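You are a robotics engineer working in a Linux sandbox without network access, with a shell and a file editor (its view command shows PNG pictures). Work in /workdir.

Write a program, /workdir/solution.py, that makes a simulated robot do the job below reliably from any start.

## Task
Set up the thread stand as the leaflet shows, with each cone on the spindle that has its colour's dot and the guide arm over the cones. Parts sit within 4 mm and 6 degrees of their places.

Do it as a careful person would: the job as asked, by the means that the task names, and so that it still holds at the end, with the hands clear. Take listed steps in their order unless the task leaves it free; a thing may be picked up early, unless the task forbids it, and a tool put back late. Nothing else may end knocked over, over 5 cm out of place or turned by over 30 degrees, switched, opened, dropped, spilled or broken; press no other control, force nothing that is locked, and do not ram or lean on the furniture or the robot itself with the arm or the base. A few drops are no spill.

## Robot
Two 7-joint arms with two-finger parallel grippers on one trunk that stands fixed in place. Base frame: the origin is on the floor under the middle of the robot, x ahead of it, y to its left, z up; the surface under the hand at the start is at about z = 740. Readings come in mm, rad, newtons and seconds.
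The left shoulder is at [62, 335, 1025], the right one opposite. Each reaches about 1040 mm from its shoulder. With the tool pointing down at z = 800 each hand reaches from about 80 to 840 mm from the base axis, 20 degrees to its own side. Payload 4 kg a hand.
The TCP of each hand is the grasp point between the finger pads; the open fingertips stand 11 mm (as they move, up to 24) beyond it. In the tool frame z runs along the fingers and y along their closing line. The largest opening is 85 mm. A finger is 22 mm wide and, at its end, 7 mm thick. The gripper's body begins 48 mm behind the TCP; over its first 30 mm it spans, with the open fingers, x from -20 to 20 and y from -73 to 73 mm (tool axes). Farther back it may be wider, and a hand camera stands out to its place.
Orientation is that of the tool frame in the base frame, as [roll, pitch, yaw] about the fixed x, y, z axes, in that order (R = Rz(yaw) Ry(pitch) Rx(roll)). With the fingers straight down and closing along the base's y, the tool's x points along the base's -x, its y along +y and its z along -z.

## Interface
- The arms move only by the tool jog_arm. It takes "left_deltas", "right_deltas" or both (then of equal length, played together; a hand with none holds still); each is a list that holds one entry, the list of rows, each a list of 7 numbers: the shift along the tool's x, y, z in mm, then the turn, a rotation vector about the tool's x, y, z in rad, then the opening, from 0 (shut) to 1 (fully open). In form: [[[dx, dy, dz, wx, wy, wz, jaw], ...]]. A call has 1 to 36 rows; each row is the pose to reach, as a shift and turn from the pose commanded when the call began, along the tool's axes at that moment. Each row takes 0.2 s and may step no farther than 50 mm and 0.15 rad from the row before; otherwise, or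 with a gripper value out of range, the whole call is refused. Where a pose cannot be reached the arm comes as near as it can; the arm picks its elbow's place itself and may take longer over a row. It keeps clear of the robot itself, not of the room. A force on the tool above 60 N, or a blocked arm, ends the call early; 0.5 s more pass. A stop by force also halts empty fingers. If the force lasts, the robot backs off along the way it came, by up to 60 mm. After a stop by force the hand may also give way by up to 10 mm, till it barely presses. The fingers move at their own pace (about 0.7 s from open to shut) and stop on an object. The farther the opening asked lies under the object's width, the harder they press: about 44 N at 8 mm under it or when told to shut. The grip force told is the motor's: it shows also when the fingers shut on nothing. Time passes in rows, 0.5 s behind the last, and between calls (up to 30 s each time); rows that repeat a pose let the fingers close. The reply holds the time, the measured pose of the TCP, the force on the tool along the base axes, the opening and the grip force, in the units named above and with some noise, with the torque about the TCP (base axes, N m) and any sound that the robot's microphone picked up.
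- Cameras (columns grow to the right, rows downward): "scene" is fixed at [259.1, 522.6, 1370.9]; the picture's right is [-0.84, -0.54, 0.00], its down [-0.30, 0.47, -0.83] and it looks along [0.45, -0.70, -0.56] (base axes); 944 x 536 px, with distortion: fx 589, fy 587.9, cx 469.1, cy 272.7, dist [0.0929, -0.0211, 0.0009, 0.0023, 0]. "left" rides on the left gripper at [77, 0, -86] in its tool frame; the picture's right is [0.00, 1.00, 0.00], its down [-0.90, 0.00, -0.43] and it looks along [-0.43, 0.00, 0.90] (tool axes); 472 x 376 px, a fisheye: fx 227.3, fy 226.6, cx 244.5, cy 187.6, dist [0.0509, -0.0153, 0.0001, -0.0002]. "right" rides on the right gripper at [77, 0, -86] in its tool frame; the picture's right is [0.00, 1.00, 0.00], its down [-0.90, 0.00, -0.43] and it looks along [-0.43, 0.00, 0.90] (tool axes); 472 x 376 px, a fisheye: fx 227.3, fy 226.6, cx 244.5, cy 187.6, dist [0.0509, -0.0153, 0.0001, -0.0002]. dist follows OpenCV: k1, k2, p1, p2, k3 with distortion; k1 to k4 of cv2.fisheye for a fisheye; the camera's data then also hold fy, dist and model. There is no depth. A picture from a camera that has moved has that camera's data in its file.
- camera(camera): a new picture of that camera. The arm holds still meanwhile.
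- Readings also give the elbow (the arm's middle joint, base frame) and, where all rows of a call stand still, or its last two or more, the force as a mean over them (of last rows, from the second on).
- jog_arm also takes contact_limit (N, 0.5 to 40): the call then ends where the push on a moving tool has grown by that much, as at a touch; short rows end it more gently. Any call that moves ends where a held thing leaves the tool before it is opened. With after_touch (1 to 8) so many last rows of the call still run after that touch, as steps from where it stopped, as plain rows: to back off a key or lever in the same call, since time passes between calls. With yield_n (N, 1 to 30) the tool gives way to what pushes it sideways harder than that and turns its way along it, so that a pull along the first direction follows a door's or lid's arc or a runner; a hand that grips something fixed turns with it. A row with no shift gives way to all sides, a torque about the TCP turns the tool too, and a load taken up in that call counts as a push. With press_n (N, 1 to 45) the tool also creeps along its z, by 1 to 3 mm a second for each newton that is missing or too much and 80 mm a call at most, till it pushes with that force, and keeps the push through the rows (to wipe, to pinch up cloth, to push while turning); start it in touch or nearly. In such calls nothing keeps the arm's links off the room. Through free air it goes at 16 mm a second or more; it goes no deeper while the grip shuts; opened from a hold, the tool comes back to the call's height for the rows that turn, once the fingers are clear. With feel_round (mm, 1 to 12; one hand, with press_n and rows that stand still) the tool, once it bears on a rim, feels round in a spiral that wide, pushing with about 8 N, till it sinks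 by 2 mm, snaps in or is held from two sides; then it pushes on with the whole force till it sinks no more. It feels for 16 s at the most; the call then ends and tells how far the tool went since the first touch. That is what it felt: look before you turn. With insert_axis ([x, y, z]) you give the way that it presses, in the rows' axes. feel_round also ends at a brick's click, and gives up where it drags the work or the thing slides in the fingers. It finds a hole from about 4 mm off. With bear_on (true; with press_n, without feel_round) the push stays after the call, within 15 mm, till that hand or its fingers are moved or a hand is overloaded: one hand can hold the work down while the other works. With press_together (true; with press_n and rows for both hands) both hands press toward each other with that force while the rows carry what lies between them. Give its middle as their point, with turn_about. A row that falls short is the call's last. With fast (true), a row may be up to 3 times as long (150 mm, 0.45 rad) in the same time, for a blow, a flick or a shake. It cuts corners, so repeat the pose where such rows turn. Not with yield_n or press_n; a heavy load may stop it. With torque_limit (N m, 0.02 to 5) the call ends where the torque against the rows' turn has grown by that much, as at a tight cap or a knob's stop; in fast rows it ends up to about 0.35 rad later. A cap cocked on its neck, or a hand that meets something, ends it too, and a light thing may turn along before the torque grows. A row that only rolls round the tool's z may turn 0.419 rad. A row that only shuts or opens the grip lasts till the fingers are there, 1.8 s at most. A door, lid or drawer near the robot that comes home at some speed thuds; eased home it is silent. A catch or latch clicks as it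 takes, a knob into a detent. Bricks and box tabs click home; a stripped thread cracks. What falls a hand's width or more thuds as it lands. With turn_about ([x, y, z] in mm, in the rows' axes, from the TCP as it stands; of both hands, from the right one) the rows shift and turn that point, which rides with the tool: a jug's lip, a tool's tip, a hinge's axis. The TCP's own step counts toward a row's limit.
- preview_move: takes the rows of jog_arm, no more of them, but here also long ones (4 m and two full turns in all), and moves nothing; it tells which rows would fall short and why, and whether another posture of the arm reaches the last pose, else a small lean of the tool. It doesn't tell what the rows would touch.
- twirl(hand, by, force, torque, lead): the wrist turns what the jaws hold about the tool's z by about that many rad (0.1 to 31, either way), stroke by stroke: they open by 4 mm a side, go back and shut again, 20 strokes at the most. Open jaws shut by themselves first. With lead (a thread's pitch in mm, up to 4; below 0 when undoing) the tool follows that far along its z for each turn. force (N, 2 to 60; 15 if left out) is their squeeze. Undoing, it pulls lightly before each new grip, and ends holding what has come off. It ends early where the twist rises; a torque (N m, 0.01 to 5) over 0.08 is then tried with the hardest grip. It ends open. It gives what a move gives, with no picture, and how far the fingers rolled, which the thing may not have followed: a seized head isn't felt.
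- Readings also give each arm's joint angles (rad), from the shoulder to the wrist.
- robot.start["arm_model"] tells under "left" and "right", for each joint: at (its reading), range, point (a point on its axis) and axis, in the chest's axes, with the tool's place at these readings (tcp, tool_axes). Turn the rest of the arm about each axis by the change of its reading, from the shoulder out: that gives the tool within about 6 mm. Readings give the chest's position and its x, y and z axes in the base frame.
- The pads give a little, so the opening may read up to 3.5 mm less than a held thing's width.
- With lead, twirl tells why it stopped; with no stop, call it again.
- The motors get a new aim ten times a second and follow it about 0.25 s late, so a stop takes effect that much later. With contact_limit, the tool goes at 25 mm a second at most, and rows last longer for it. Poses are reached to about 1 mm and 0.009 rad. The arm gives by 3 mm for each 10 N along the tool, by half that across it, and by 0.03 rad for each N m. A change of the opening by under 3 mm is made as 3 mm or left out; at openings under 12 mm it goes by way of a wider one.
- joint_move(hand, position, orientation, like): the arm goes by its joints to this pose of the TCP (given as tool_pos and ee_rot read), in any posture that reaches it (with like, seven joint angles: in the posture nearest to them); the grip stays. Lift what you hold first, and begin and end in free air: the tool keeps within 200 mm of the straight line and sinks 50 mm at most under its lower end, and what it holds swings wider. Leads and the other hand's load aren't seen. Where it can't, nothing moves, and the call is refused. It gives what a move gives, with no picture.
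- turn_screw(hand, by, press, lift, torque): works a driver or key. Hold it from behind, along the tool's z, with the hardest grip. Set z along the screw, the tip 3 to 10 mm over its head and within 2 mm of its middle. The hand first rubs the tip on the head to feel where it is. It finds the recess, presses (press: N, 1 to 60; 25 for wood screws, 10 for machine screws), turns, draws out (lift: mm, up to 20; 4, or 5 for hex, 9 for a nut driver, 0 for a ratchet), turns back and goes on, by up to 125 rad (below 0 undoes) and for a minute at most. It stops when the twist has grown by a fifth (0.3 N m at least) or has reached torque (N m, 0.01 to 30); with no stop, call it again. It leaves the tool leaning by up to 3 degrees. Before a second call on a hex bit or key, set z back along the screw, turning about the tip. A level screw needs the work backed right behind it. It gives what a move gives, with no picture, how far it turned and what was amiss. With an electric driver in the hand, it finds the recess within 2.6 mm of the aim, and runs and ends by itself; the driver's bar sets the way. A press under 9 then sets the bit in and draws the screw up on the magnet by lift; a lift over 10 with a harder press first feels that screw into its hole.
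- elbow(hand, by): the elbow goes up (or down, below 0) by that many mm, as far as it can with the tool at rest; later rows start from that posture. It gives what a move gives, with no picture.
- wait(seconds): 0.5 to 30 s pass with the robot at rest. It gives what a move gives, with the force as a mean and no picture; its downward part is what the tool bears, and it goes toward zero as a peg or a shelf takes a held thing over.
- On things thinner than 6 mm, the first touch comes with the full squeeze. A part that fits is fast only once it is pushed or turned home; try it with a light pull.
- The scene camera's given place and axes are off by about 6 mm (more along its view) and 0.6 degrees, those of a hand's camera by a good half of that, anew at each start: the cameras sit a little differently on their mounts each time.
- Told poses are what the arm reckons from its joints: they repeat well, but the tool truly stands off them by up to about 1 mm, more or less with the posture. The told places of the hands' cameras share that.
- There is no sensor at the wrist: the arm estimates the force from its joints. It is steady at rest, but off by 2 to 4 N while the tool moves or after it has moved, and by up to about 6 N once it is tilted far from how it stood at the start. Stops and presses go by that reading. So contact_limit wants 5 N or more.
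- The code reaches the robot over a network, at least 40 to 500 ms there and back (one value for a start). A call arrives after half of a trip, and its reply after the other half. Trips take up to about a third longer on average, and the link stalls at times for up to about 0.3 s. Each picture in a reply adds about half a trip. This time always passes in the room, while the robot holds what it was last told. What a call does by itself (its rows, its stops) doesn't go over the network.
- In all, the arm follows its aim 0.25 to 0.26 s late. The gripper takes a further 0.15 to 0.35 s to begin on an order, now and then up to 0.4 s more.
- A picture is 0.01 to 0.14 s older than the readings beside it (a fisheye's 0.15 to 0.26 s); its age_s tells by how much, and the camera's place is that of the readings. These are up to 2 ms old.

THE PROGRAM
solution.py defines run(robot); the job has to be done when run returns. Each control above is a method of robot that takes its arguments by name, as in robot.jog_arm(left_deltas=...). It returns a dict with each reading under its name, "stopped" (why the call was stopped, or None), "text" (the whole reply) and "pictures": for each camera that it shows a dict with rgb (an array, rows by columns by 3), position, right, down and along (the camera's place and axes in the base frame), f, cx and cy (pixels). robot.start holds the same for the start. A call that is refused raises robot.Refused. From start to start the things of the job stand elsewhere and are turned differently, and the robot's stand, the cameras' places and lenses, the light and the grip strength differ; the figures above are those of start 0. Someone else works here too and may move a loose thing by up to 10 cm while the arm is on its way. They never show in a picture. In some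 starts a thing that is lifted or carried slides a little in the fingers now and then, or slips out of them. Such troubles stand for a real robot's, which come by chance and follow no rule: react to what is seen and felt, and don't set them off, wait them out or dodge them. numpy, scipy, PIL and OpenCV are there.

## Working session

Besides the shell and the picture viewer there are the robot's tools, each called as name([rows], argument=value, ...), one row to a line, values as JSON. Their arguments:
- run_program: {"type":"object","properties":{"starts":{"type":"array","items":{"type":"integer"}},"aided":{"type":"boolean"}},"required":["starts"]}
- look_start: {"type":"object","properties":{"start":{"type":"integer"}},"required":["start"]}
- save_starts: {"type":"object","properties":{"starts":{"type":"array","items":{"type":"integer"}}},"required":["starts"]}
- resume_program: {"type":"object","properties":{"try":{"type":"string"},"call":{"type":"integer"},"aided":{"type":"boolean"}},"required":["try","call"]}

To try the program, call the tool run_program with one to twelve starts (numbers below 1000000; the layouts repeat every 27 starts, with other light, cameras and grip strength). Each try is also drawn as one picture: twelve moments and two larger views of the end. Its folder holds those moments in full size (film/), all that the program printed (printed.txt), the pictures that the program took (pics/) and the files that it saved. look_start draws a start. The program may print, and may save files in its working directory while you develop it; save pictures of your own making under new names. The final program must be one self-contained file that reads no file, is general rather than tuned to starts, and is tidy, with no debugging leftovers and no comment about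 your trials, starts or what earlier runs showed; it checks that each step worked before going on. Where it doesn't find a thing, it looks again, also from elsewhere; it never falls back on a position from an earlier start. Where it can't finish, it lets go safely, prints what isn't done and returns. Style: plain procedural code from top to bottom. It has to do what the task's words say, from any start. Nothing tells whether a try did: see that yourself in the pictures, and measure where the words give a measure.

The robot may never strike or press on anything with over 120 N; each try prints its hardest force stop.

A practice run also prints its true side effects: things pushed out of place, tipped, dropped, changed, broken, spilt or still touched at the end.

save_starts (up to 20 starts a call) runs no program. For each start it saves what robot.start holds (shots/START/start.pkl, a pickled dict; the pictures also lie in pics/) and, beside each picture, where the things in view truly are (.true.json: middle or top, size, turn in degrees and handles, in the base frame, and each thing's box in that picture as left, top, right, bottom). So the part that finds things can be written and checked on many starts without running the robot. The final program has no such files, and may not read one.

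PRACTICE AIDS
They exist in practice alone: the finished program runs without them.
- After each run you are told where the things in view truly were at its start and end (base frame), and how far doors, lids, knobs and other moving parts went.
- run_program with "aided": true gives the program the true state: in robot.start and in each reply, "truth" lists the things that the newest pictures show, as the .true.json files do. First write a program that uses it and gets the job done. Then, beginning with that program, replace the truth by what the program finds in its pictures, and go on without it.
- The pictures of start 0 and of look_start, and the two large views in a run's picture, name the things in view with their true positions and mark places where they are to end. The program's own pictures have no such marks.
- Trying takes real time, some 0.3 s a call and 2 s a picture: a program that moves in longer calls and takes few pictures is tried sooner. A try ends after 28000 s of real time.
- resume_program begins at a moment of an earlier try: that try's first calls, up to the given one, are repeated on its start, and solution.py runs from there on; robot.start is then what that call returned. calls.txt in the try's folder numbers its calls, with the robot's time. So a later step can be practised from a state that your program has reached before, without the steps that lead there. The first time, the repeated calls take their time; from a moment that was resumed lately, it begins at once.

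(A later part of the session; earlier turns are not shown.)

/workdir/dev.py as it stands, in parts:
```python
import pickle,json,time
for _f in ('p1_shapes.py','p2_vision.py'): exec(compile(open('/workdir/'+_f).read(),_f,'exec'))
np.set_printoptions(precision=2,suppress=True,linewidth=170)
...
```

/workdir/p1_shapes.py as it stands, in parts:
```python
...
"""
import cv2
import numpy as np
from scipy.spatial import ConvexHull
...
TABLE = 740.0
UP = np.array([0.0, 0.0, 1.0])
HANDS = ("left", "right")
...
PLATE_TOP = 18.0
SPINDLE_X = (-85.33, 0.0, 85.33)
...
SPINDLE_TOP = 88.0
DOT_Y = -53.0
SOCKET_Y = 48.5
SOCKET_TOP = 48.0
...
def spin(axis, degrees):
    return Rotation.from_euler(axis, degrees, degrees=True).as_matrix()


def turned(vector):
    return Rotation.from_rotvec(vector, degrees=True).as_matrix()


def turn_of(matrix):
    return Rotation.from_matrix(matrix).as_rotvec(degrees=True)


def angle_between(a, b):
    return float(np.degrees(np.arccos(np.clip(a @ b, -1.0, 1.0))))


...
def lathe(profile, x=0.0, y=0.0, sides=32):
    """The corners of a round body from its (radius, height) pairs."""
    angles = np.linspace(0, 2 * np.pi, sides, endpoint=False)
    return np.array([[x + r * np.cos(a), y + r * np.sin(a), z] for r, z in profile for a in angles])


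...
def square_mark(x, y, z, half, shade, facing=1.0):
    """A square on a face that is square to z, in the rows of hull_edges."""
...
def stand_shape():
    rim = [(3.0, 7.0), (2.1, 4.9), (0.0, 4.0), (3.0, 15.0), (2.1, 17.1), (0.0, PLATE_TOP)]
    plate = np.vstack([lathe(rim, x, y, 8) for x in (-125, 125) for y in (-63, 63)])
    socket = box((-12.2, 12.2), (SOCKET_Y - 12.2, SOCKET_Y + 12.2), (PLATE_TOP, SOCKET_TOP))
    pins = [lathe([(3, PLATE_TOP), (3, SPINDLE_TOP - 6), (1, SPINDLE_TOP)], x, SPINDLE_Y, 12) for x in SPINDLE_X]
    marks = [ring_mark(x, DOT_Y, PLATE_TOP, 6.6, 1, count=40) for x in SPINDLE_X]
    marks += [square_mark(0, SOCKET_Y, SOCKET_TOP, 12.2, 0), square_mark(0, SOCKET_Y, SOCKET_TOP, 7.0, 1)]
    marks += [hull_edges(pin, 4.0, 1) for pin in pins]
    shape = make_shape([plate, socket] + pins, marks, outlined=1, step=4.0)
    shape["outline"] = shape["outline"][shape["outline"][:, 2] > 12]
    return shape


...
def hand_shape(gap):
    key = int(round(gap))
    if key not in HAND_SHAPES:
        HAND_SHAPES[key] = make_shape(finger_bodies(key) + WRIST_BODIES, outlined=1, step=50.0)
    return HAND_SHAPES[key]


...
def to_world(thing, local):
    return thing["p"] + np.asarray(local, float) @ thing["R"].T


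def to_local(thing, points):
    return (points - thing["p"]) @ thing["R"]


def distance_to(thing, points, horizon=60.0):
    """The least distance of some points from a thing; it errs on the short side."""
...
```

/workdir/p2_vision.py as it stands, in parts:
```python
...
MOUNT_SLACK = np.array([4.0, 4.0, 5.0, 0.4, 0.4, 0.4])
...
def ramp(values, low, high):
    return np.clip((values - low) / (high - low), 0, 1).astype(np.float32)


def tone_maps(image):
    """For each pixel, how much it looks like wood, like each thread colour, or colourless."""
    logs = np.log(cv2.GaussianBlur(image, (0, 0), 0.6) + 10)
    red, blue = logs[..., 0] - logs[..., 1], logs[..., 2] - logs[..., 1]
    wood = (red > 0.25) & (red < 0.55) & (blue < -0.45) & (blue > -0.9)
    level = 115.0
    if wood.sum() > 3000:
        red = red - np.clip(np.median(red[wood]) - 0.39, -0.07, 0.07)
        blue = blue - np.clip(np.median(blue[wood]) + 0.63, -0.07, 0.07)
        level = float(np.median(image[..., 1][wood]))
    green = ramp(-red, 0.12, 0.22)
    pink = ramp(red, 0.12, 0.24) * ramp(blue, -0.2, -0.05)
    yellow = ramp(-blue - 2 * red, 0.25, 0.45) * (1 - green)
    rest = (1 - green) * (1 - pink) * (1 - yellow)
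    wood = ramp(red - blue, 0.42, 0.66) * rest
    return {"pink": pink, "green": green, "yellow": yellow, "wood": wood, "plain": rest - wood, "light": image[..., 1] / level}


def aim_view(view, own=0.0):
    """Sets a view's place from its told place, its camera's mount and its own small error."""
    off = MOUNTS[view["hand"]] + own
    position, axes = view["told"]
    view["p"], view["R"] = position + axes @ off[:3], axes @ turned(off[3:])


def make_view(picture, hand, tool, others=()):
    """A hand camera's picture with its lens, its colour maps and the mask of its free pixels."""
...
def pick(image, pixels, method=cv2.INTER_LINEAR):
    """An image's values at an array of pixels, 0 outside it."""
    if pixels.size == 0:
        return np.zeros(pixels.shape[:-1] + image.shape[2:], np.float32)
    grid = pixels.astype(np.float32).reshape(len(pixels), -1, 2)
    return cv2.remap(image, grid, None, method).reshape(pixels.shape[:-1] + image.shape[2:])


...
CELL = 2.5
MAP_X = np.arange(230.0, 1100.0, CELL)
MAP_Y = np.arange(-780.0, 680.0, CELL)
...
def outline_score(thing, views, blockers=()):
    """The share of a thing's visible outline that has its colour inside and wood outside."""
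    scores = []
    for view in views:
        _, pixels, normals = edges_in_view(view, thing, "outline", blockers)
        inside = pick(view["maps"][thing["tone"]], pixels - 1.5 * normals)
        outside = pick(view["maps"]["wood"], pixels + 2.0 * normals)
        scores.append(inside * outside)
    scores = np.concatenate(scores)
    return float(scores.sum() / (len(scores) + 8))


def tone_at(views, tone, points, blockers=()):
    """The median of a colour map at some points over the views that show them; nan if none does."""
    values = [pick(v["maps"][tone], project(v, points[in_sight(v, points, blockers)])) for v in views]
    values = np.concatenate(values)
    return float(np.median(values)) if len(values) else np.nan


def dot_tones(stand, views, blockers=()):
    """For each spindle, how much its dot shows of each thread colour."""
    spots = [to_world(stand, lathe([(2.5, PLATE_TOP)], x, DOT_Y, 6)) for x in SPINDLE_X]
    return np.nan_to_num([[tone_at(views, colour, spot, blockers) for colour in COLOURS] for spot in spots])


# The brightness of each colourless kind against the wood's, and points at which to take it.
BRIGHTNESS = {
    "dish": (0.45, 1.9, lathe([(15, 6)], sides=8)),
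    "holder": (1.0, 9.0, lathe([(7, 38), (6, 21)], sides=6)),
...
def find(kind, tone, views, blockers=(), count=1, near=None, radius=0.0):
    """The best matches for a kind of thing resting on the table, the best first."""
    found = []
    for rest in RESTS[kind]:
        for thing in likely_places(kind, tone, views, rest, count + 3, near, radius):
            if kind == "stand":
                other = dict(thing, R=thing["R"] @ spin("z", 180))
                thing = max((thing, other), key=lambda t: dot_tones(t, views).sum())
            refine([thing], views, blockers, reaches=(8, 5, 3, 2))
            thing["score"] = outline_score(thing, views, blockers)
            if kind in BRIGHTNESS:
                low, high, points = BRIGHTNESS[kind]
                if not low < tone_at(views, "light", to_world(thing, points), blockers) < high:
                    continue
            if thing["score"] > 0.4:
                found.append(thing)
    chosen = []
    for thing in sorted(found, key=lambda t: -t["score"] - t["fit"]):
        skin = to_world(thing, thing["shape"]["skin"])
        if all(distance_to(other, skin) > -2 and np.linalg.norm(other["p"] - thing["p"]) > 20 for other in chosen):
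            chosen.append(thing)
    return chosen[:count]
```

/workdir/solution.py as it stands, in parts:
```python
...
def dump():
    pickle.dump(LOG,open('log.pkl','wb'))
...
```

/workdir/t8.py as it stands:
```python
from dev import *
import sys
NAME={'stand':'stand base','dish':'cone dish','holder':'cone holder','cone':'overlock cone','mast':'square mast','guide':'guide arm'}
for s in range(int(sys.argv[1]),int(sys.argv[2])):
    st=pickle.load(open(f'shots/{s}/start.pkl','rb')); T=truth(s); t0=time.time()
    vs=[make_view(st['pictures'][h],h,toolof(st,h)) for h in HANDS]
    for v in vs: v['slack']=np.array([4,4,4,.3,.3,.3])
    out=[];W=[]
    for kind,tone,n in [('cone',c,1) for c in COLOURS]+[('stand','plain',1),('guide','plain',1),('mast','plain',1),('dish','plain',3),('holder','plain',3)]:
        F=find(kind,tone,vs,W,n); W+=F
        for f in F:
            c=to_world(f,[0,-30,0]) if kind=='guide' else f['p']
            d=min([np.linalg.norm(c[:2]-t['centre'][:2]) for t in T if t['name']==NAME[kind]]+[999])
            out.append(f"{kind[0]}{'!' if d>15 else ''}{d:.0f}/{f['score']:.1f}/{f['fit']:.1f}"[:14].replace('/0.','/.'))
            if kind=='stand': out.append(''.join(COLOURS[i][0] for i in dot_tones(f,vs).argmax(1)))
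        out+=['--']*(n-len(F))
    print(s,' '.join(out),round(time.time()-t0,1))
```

View /workdir/v/a.png

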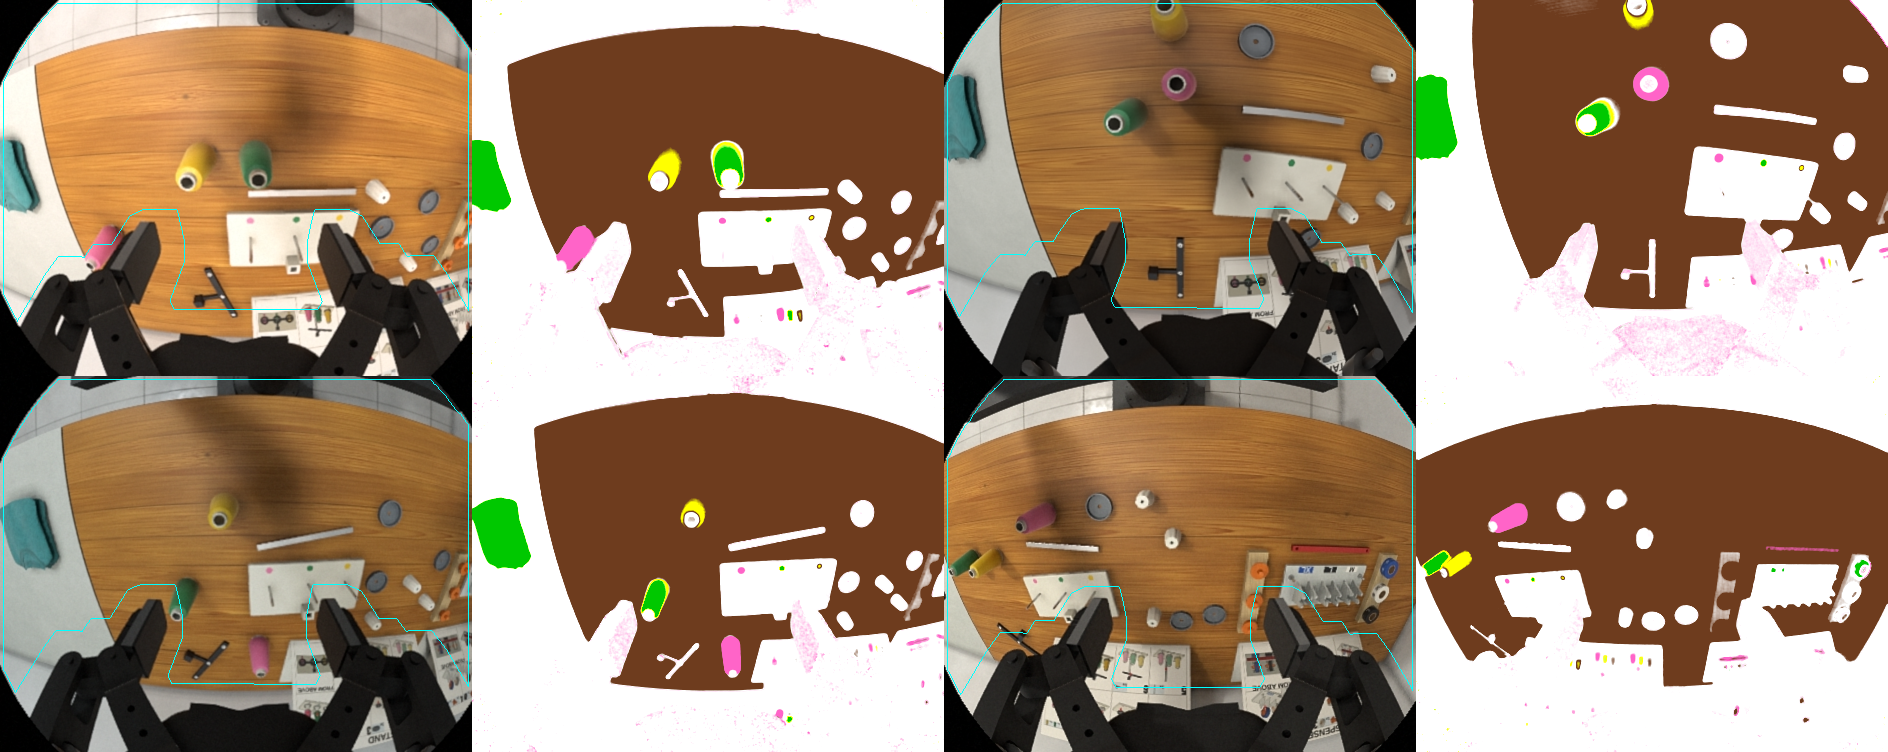

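```bash
cd /workdir; python3 - <<'E'
import re
s=open('p1_shapes.py').read()
s=s.replace('DOT_Y = -53.0','DOT_Y = -53.2').replace('SOCKET_Y = 48.5','SOCKET_Y = 48.3').replace('square_mark(0, SOCKET_Y, SOCKET_TOP, 7.0, 1)','square_mark(0, SOCKET_Y, SOCKET_TOP, 6.7, 1)')
s=s.replace('import cv2\n','import itertools\n\nimport cv2\n')
open('p1_shapes.py','w').write(s)
s=open('p2_vision.py').read()
a=s.index('    green = ramp(-red'); b=s.index('def aim_view')
s=s[:a]+'''    tinted = ramp(-red - 0.65 * blue - 0.1 * (image[..., 0] > 247), 0.14, 0.28)
    yellow = tinted * ramp(-blue + red, 0.6, 0.85)
    pink = ramp(red + blue, 0.22, 0.4)
    rest = (1 - tinted) * (1 - pink)
    warm = ramp(red - blue, 0.42, 0.66)
    return {
        "pink": pink,
        "green": tinted - yellow,
        "yellow": yellow,
        "wood": rest * warm * ramp(-red, -0.72, -0.6),
        "plain": rest * (1 - warm),
        "light": image[..., 1] / level,
        "red": red,
        "blue": blue,
    }


'''+s[b:]
a=s.index('def dot_tones'); b=s.index('# The brightness of each')
s=s[:a]+'''def dot_tones(stand, views, blockers=()):
    """For each spindle, how much its dot shows of each thread colour."""
    hues = np.array([[0.85, 0.5], [-0.95, -0.3], [0.3, -0.95]])
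    spots = [to_world(stand, lathe([(2.5, PLATE_TOP)], x, DOT_Y, 6)) for x in SPINDLE_X]
    seen = [[tone_at(views, "red", spot, blockers) - 0.03, tone_at(views, "blue", spot, blockers) + 0.08] for spot in spots]
    return np.nan_to_num(seen) @ hues.T


'''+s[b:]
s=s.replace('''        inside = pick(view["maps"][thing["tone"]], pixels - 1.5 * normals)
''','''        depth = 1.5
        if thing["kind"] == "cone":
            depth = 8 * view["focal"][0] / np.linalg.norm(thing["p"] - view["p"])
        inside = np.maximum(*(pick(view["maps"][thing["tone"]], pixels - k * depth * normals) for k in (1, 1.7)))
''')
s=s.replace("key=lambda t: dot_tones(t, views).sum())","key=lambda t: dot_tones(t, views).max(1).sum())")
open('p2_vision.py','w').write(s)
E
cat > p3_motion.py <<'E'
# ---------------------------------------------------------------- the arms

UPPER_ARM, FOREARM, WRIST_TO_TCP = 421.0, 314.0, 309.5
LONGEST_REACH = 724.0
SIDE = {"left": 1.0, "right": -1.0}

# Per hand: the commanded pose with its unwound heading and opening, the shoulder, the load.
ARMS = {}
# The newest readings, the things on the table and the height map of everything else.
WORLD = {}


class Trouble(Exception):
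    """A step did not go as planned."""


def other_hand(hand):
    return "right" if hand == "left" else "left"


def wrapped(degrees):
    return (degrees + 180.0) % 360.0 - 180.0


def tool_axes(heading, lean):
    """The tool pointing down with its camera toward a heading, and leaning that way."""
    return spin("z", heading) @ spin("y", -lean) @ np.diag([1.0, -1.0, -1.0])


def heading_of(R):
    return float(np.degrees(np.arctan2(R[0, 1], -R[1, 1])))


def bearing(hand, p):
    way = p - ARMS[hand]["shoulder"]
    return float(np.degrees(np.arctan2(way[1], way[0])))


def pose_for(hand, p, R):
    """A pose with its heading unwound to the turn that the wrist can make there."""
    ahead = bearing(hand, p)
    return {"p": np.array(p, float), "R": R, "heading": ahead + wrapped(heading_of(R) - ahead)}


def shifted(pose, way):
    return {"p": pose["p"] + way, "R": pose["R"], "heading": pose["heading"]}


def measured(hand):
    """The hand as the newest readings tell it."""
    reply = WORLD["reply"]
    R = Rotation.from_euler("xyz", reply[hand + "_ee_rot"]).as_matrix()
    heading, gap = ARMS[hand]["heading"], reply[hand + "_finger_gap"]
    return {
        "p": np.array(reply[hand + "_tool_pos"], float),
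        "R": R,
        "heading": heading + wrapped(heading_of(R) - heading),
        "gap": gap,
        "shape": hand_shape(gap),
    }


def wake_up(robot):
    WORLD.update(reply=robot.start, loose=[], placed=[], stand=None, heights=None)
    for hand in HANDS:
        shoulder = np.add(robot.start["chest position"], robot.start["arm_model"][hand]["point"][0]) * [1, 1, 0]
        shoulder[2] = robot.start["chest position"][2]
        ARMS[hand] = {"heading": -180.0 * SIDE[hand], "opening": 85.0, "shoulder": shoulder, "load": None}
        adopt_pose(hand)


def adopt_pose(hand):
    now = measured(hand)
    ARMS[hand].update(p=now["p"], R=now["R"], heading=now["heading"])


def rows_for(hand, poses, opening):
    """The rows of jog_arm that lead through some poses."""
    arm, rows, last = ARMS[hand], [], np.zeros(3)
    for pose in poses:
        turn = Rotation.from_matrix(arm["R"].T @ pose["R"]).as_rotvec()
        size = np.linalg.norm(turn)
        if size > 1e-6:
            turn = min((turn, turn * (1 - 2 * np.pi / size)), key=lambda t: np.linalg.norm(t - last))
        rows.append([float(x) for x in (*(arm["R"].T @ (pose["p"] - arm["p"])), *turn, np.clip(opening / 85.0, 0, 1))])
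        last = turn
    return rows


def follow(robot, hand, poses, opening=None, rest=1, **options):
    """Moves a hand through closely spaced poses. Returns why it was stopped, or None."""
    arm = ARMS[hand]
    if opening is not None:
        arm["opening"] = opening
    poses = list(poses) + [poses[-1]] * rest
    while poses:
        count = 1
        while count < min(36, len(poses)) and np.linalg.norm(turn_of(arm["R"].T @ poses[count]["R"])) < 120:
            count += 1
        rows, goal, poses = rows_for(hand, poses[:count], arm["opening"]), poses[count - 1], poses[count:]
        WORLD["reply"] = robot.jog_arm(**{hand + "_deltas": [rows]}, **options)
        arm.update(p=goal["p"], R=goal["R"], heading=goal["heading"])
        now, stopped = measured(hand), WORLD["reply"]["stopped"]
        astray = np.linalg.norm(now["p"] - goal["p"]) > 5 or np.linalg.norm(turn_of(now["R"] @ goal["R"].T)) > 2
        if stopped or astray:
            adopt_pose(hand)
            return stopped or "the arm fell short"
    return None


def sweep(a, b, step=42.0, turn=6.5, ease=True):
    """Closely spaced poses from a to b, turning about the vertical by the change of heading."""
    yaw = b["heading"] - a["heading"]
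    rest = turn_of(a["R"].T @ spin("z", -yaw) @ b["R"])
    span = max(np.linalg.norm(b["p"] - a["p"]) / step, (abs(yaw) + 0.6 * np.linalg.norm(rest)) / turn, np.linalg.norm(rest) / turn)
    count = int(np.ceil(span * (1.25 if ease else 1.0) + (1.0 if ease and span > 0.1 else 1e-6)))
    shares = np.arange(1, count + 1) / count
    if ease:
        shares = 0.6 * shares + 0.2 * (1 - np.cos(np.pi * shares))
    return [
        {
            "p": a["p"] + s * (b["p"] - a["p"]),
            "R": spin("z", s * yaw) @ a["R"] @ turned(s * rest),
            "heading": a["heading"] + s * yaw,
        }
        for s in shares
    ]


def nudge(robot, hand, way, opening=None, rest=1, step=42.0, **options):
    """A straight move by so many mm in the base frame."""
    arm = ARMS[hand]
    return follow(robot, hand, sweep(arm, shifted(arm, way), step, ease=not options), opening, rest, **options)


def set_opening(robot, hand, opening):
    return follow(robot, hand, [shifted(ARMS[hand], 0.0)], opening, rest=2)


def strain(hand, p, R):
    """How awkward a pose is for the arm with its elbow up: 0 is easy, inf is out of reach."""
    way = p - WRIST_TO_TCP * R[:, 2] - ARMS[hand]["shoulder"]
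    length = np.linalg.norm(way)
    if not 270 < length < LONGEST_REACH:
        return np.inf
    ahead = way / length
    lateral = np.cross(UP, ahead) / np.linalg.norm(np.cross(UP, ahead))
    drop = np.arccos((length ** 2 + FOREARM ** 2 - UPPER_ARM ** 2) / (2 * length * FOREARM))
    forearm = np.cos(drop) * ahead - np.sin(drop) * np.cross(ahead, lateral)
    bend = angle_between(forearm, R[:, 2])
    roll = abs(np.degrees(np.arctan2(R[:, 2] @ lateral, R[:, 2] @ np.cross(lateral, forearm))))
    twist = abs(np.degrees(np.arctan2(forearm @ R[:, 1], forearm @ R[:, 0])))
    swing = abs(wrapped(heading_of(R) - bearing(hand, p)))
    if bend > 112 or swing > 168:
        return np.inf
    excess = np.array([(length - 690) / 25, (330 - length) / 30, (32 - bend) / 14, (bend - 95) / 12, (roll - 70) / 45, (twist - 130) / 20, (swing - 130) / 25])
    return float((np.maximum(excess, 0) ** 2).sum())


def within_reach(hand, pose):
    """The pose, drawn toward the shoulder if the arm is too short for it."""
    way = pose["p"] - WRIST_TO_TCP * pose["R"][:, 2] - ARMS[hand]["shoulder"]
    level = np.hypot(way[0], way[1])
    spare = np.sqrt(max((LONGEST_REACH + 2) ** 2 - way[2] ** 2, 1.0)) - level
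    return shifted(pose, min(spare, 0.0) * way * [1, 1, 0] / level)


def carried(pose, load):
    """The held thing as it stands when the tool has a pose."""
    return dict(load["thing"], p=to_world(pose, load["p"]), R=pose["R"] @ load["R"], was=load["thing"])


def hold_of(pose, thing):
    """A thing's pose in the frame of the tool."""
    return {"thing": thing.get("was", thing), "p": to_local(pose, thing["p"]), "R": pose["R"].T @ thing["R"]}


def tool_for(hand, load, p, R):
    """The tool pose that gives a held thing a pose."""
    axes = R @ load["R"].T
    return pose_for(hand, p - axes @ load["p"], axes)


def things_about():
    stand = WORLD["stand"]
    return WORLD["loose"] + WORLD["placed"] + ([stand] if stand else [])


def hand_and_load(hand):
    now, load = measured(hand), ARMS[hand]["load"]
    return [now] + ([carried(now, load)] if load else [])


def obstacles_for(hand, but=None):
    return [t for t in things_about() if t is not but] + hand_and_load(other_hand(hand))


def clearance(body, obstacles, horizon=30.0):
    """The least distance of a hand or thing from some things and from what the height map holds."""
    skin = to_world(body, body["shape"]["skin"])
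    least = horizon
    if WORLD["heights"] is not None:
        i = np.clip((skin[:, 0] - MAP_X[0]) / CELL, 0, len(MAP_X) - 1).astype(int)
        j = np.clip((skin[:, 1] - MAP_Y[0]) / CELL, 0, len(MAP_Y) - 1).astype(int)
        heights = WORLD["heights"][i, j]
        least = min(least, np.where(heights > 0, skin[:, 2] - TABLE - heights + 10, horizon).min())
    low, high = skin.min(0) - horizon, skin.max(0) + horizon
    for thing in obstacles:
        points = to_world(thing, thing["shape"]["skin"])
        if least > 0 and (points.max(0) > low).all() and (points.min(0) < high).all():
            least = distance_to(body, points, distance_to(thing, skin, least))
    return least


def room_at(pose, opening, load, obstacles):
    """The clearance of a hand and its load at a pose, the table included."""
    bodies = [dict(pose, shape=hand_shape(opening))] + ([carried(pose, load)] if load else [])
    above = min(to_world(body, body["shape"]["skin"])[:, 2].min() for body in bodies) - TABLE
    return min([above] + [clearance(body, obstacles) for body in bodies])


def route(hand, start, goal, opening, load, obstacles, margin=20.0):
    """Poses that lead up, across and down to a goal, at the lowest height that is clear."""
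    for rise in (0, 20, 40, 60, 85, 110, 140, 180, 230):
        height = max(start["p"][2], goal["p"][2]) + rise
        first, last = (within_reach(hand, shifted(end, UP * (height - end["p"][2]))) for end in (start, goal))
        across = [within_reach(hand, pose) for pose in sweep(first, last)]
        if all(room_at(pose, opening, load, obstacles) >= margin for pose in sweep(first, last, 25.0, 12.0, False) + [first] + across[1::3]):
            up = sweep(start, first) if np.linalg.norm(first["p"] - start["p"]) > 0.5 else []
            down = sweep(last, goal) if np.linalg.norm(last["p"] - goal["p"]) > 0.5 else []
            return up + across + down
    return None


def feasible(robot, hand, poses):
    """Whether the arm, from its present posture, can follow a path."""
    keep = np.unique(np.linspace(0, len(poses) - 1, min(len(poses), 36)).round().astype(int))
    try:
        reply = robot.preview_move(**{hand + "_deltas": [rows_for(hand, [poses[k] for k in keep], ARMS[hand]["opening"])]})
    except robot.Refused:
        return False
    return "would fall short" not in reply["text"] or "would fall short: none" in reply["text"]


def travel(robot, hand, goal, opening=None, but=None, margin=20.0):
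    """Takes a hand, with what it holds, to a pose by a clear way."""
    arm = ARMS[hand]
    width = measured(hand)["gap"] if opening is None else opening
    path = route(hand, arm, goal, width, arm["load"], obstacles_for(hand, but), margin)
    if path is None:
        raise Trouble(f"no clear way for the {hand} hand")
    stopped = follow(robot, hand, path, opening)
    if stopped:
        raise Trouble(stopped)


def photograph(robot, hand):
    picture = robot.camera(camera=hand)["pictures"][hand]
    return make_view(picture, hand, measured(hand), hand_and_load(other_hand(hand))[:1])


def park_pose(hand):
    return pose_for(hand, [450.0, 400.0 * SIDE[hand], 1030.0], tool_axes(0, 0))


def park(robot, hand):
    """Takes a hand out of the way and gives its arm an easy posture."""
    goal = park_pose(hand)
    if np.linalg.norm(ARMS[hand]["p"] - goal["p"]) > 5 or np.linalg.norm(turn_of(ARMS[hand]["R"] @ goal["R"].T)) > 3:
        try:
            travel(robot, hand, goal, 85.0)
        except Trouble:
            if ARMS[hand]["p"][2] < 1000:
                raise
    joints = WORLD["reply"][hand + "_joint angles"]
    if joints[5] < 0.3 or abs(joints[2]) > 0.7 or abs(joints[4]) > 1.0 or np.linalg.norm(ARMS[hand]["p"] - goal["p"]) > 5:
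        angles = Rotation.from_matrix(goal["R"]).as_euler("xyz")
        easy = [-0.18, 0.25, 0.0, 1.65, 0.0, 1.25, -0.18]
        WORLD["reply"] = robot.joint_move(hand=hand, position=goal["p"].tolist(), orientation=angles.tolist(), like=easy)
        ARMS[hand]["heading"] = goal["heading"]
        adopt_pose(hand)


E
cat > p4_survey.py <<'E'
# ---------------------------------------------------------------- looking over the table


def look_from(robot, hand, point, heading, height, leans=(10, 20, 0, 30)):
    """Takes a picture of a point from above, with the camera toward a heading. None if it can't."""
    options = []
    inward = (ARMS[hand]["shoulder"] - point) * [1, 1, 0]
    inward /= np.linalg.norm(inward)
    for (rank, lean), back in itertools.product(enumerate(leans), (0, 40, 80, 120, 170)):
        R = tool_axes(heading, lean)
        eye, along = R @ [77.0, 0.0, -86.0], R @ [-0.5, 0.0, 0.87]
        p = point + along * (TABLE + height + eye[2] - point[2]) / along[2] - eye + back * inward
        options.append((strain(hand, p, R) + 0.2 * rank + back / 60, pose_for(hand, p, R)))
    for cost, pose in sorted(options, key=lambda option: option[0])[:4]:
        path = route(hand, ARMS[hand], pose, 85.0, None, obstacles_for(hand)) if cost < 6 else None
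        if path and room_at(pose, 85.0, None, obstacles_for(hand)) >= 20 and feasible(robot, hand, path):
            follow(robot, hand, path, 85.0)
            return photograph(robot, hand)
    return None


def sweep_table(robot):
    """Pictures of the whole work area from both hands, which end parked."""
    views = []
    for hand in HANDS:
        for x, y, heading, lean in ((520, 340, -90, 0), (650, 380, 0, 18), (450, 400, 0, 0)):
            pose = pose_for(hand, [x, y * SIDE[hand], 1030.0], tool_axes(heading * SIDE[hand], lean))
            travel(robot, hand, pose, 85.0)
            views.append(photograph(robot, hand))
        park(robot, hand)
    for hand in HANDS:
        for x, y, heading, lean in ((640, 90, 0, 18), (400, 70, 0, 0)):
            pose = pose_for(hand, [x, y * SIDE[hand], 1030.0], tool_axes(heading * SIDE[hand], lean))
            travel(robot, hand, pose, 85.0)
            views.append(photograph(robot, hand))
        park(robot, hand)
    return views


def calibrate(robot, views):
    """Finds the stand, and from all sides of it learns how the hand cameras sit on their mounts."""
    for view in views:
        view["slack"] = MOUNT_SLACK
    found = find("stand", "plain", views)
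    if not found:
        raise Trouble("the stand is not to be seen")
    stand, close = found[0], []
    for hand in HANDS:
        centre = to_world(stand, [0, 0, PLATE_TOP])
        for turn, leans in ((70, (15, 5, 25)), (0, (25, 15, 35)), (-70, (15, 25, 5)), (-140, (0, -10, 10, -20))):
            close.append(look_from(robot, hand, centre, bearing(hand, centre) + turn * SIDE[hand], 190, leans))
        park(robot, hand)
    return stand, [view for view in close if view]


E
cat > p9_test.py <<'E'
def run(robot):
    wake_up(robot)
    views = [make_view(robot.start["pictures"][h], h, measured(h), [measured(other_hand(h))]) for h in HANDS]
    views += sweep_table(robot)
    stand, close = calibrate(robot, views)
    print(stand['p'], len(close))
E
cat > dbg.py <<'E'


# ---- development wrapper
import pickle, time, traceback
_run = run
class _Spy:
    def __init__(self, robot):
        self.robot, self.start, self.Refused, self.log = robot, robot.start, robot.Refused, []
    def __getattr__(self, name):
        def call(**kw):
            try: r = getattr(self.robot, name)(**kw)
            except self.Refused as e:
                self.log.append((name, kw, 'REFUSED '+str(e))); print('REFUSED', name, e); raise
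            self.log.append((name, kw, dict(r)))
            if name != 'preview_move' and r.get('stopped'): print('  [%d] stop:' % (len(self.log)-1), r['stopped'][:110])
            if 'heard' in r['text']: print('  [%d]' % (len(self.log)-1), [l for l in r['text'].split('\n') if 'heard' in l])
            return r
        return call
def run(robot):
    np.set_printoptions(precision=2, suppress=True, linewidth=200)
    spy = _Spy(robot); WORLD['spy'] = spy
    try: _run(spy)
    finally: pickle.dump((dict(robot.start), spy.log), open('log.pkl', 'wb'))
E
cat > build.sh <<'E'
#!/bin/bash
cd /workdir; cat p[1-9]_*.py > body.py
if [ "$1" = final ]; then grep -v '# dbg$' body.py > solution.py; else cat body.py dbg.py > solution.py; fi
python3 -m py_compile solution.py
E
chmod +x build.sh; ./build.sh; python3 t8.py 0 12
```

```text
0 c12/.7/.9 c5/.9/.9 c6/.8/.7 s6/.9/1.0 yyp g6/.9/1.0 m8/.9/.8 d4/1.0/.9 d4/1.0/.9 d5/1.0/.9 h9/.9/1.0 h6/.9/.9 h5/.9/.8 3.2
1 c9/.9/.9 c7/.8/.7 c8/.7/.7 s5/.9/1.0 ygp g6/.8/1.0 m8/.9/.8 d6/.9/.9 d7/1.0/.8 d4/.8/.9 h8/.9/.9 h6/.9/.9 h8/.8/.9 3.3
2 c4/.9/.9 c!28/.5/.4 c4/.9/.8 s6/.7/.4 pyg -- m!21/.8/.4 d3/1.0/.9 d1/.9/.9 d4/.9/.9 h4/1.0/1.0 h2/.9/1.0 -- 3.1
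3 c3/.9/.9 c4/.9/.8 c2/.8/.6 s3/.9/1.0 ygp g7/.9/1.0 m1/1.0/1.0 d2/1.0/.9 d0/1.0/.9 d4/.8/.7 h6/1.0/1.0 h6/1.0/1.0 h4/.9/.9 3.1
4 c3/.8/.9 c2/.8/.9 c3/.9/.8 s1/.9/1.0 ygp -- m1/1.0/.8 d2/1.0/.9 d1/.9/.9 d1/.9/.8 h3/.9/1.0 h3/.9/.9 h4/.9/.9 3.1
5 c3/.9/.8 c3/1.0/.9 c4/.8/.6 s2/.9/1.0 yyp g3/.8/1.0 m3/1.0/.8 d5/1.0/.8 d6/1.0/.8 d4/.9/.8 h4/.9/.9 h3/.9/.8 h6/.9/.8 3.0
6 c2/.9/.9 c2/.9/.9 c3/.8/.8 s3/.9/1.0 pgp g3/.9/1.0 m11/1.0/.5 d1/1.0/.9 d2/1.0/.9 d2/1.0/.8 h4/1.0/.9 h2/.9/1.0 h!126/.6/.3 3.1
7 c6/.9/.9 c4/.8/.7 c5/.8/.7 s2/.9/1.0 ygp -- m6/1.0/.8 d6/.9/.9 d9/1.0/.8 d10/.9/.8 h8/.9/1.0 h11/.8/1.0 h7/.9/.9 3.3
8 c6/.9/.8 c4/.9/.9 c3/.9/.7 s!659/.6/.3 ggp g!108/.4/.5 m2/1.0/.9 d8/.9/.9 d4/1.0/.8 d4/.9/.8 h4/.9/.7 h5/.9/.7 h6/.7/.9 3.2
9 c2/.9/.9 c4/.9/.9 c3/.9/.7 s2/.9/1.0 ygp g2/.8/1.0 m1/1.0/1.0 d4/1.0/.9 d0/1.0/.9 d2/1.0/.9 h0/.9/1.0 h2/.9/1.0 h3/.9/.9 3.2
10 c4/.9/1.0 c3/.9/.9 c6/.9/.8 s5/.9/.9 yyy g2/.9/1.0 m7/1.0/.9 d3/1.0/.9 d5/1.0/.9 d3/.9/.9 h3/.9/1.0 h4/.9/.9 h3/.9/.8 3.2
11 c4/1.0/1.0 c3/.9/1.0 c3/.8/.8 s1/.9/.9 yyp -- m2/.9/1.0 d3/1.0/.8 d6/.9/.9 d!196/.6/.3 h4/.9/1.0 h2/.9/1.0 h3/.8/.7 3.2
```

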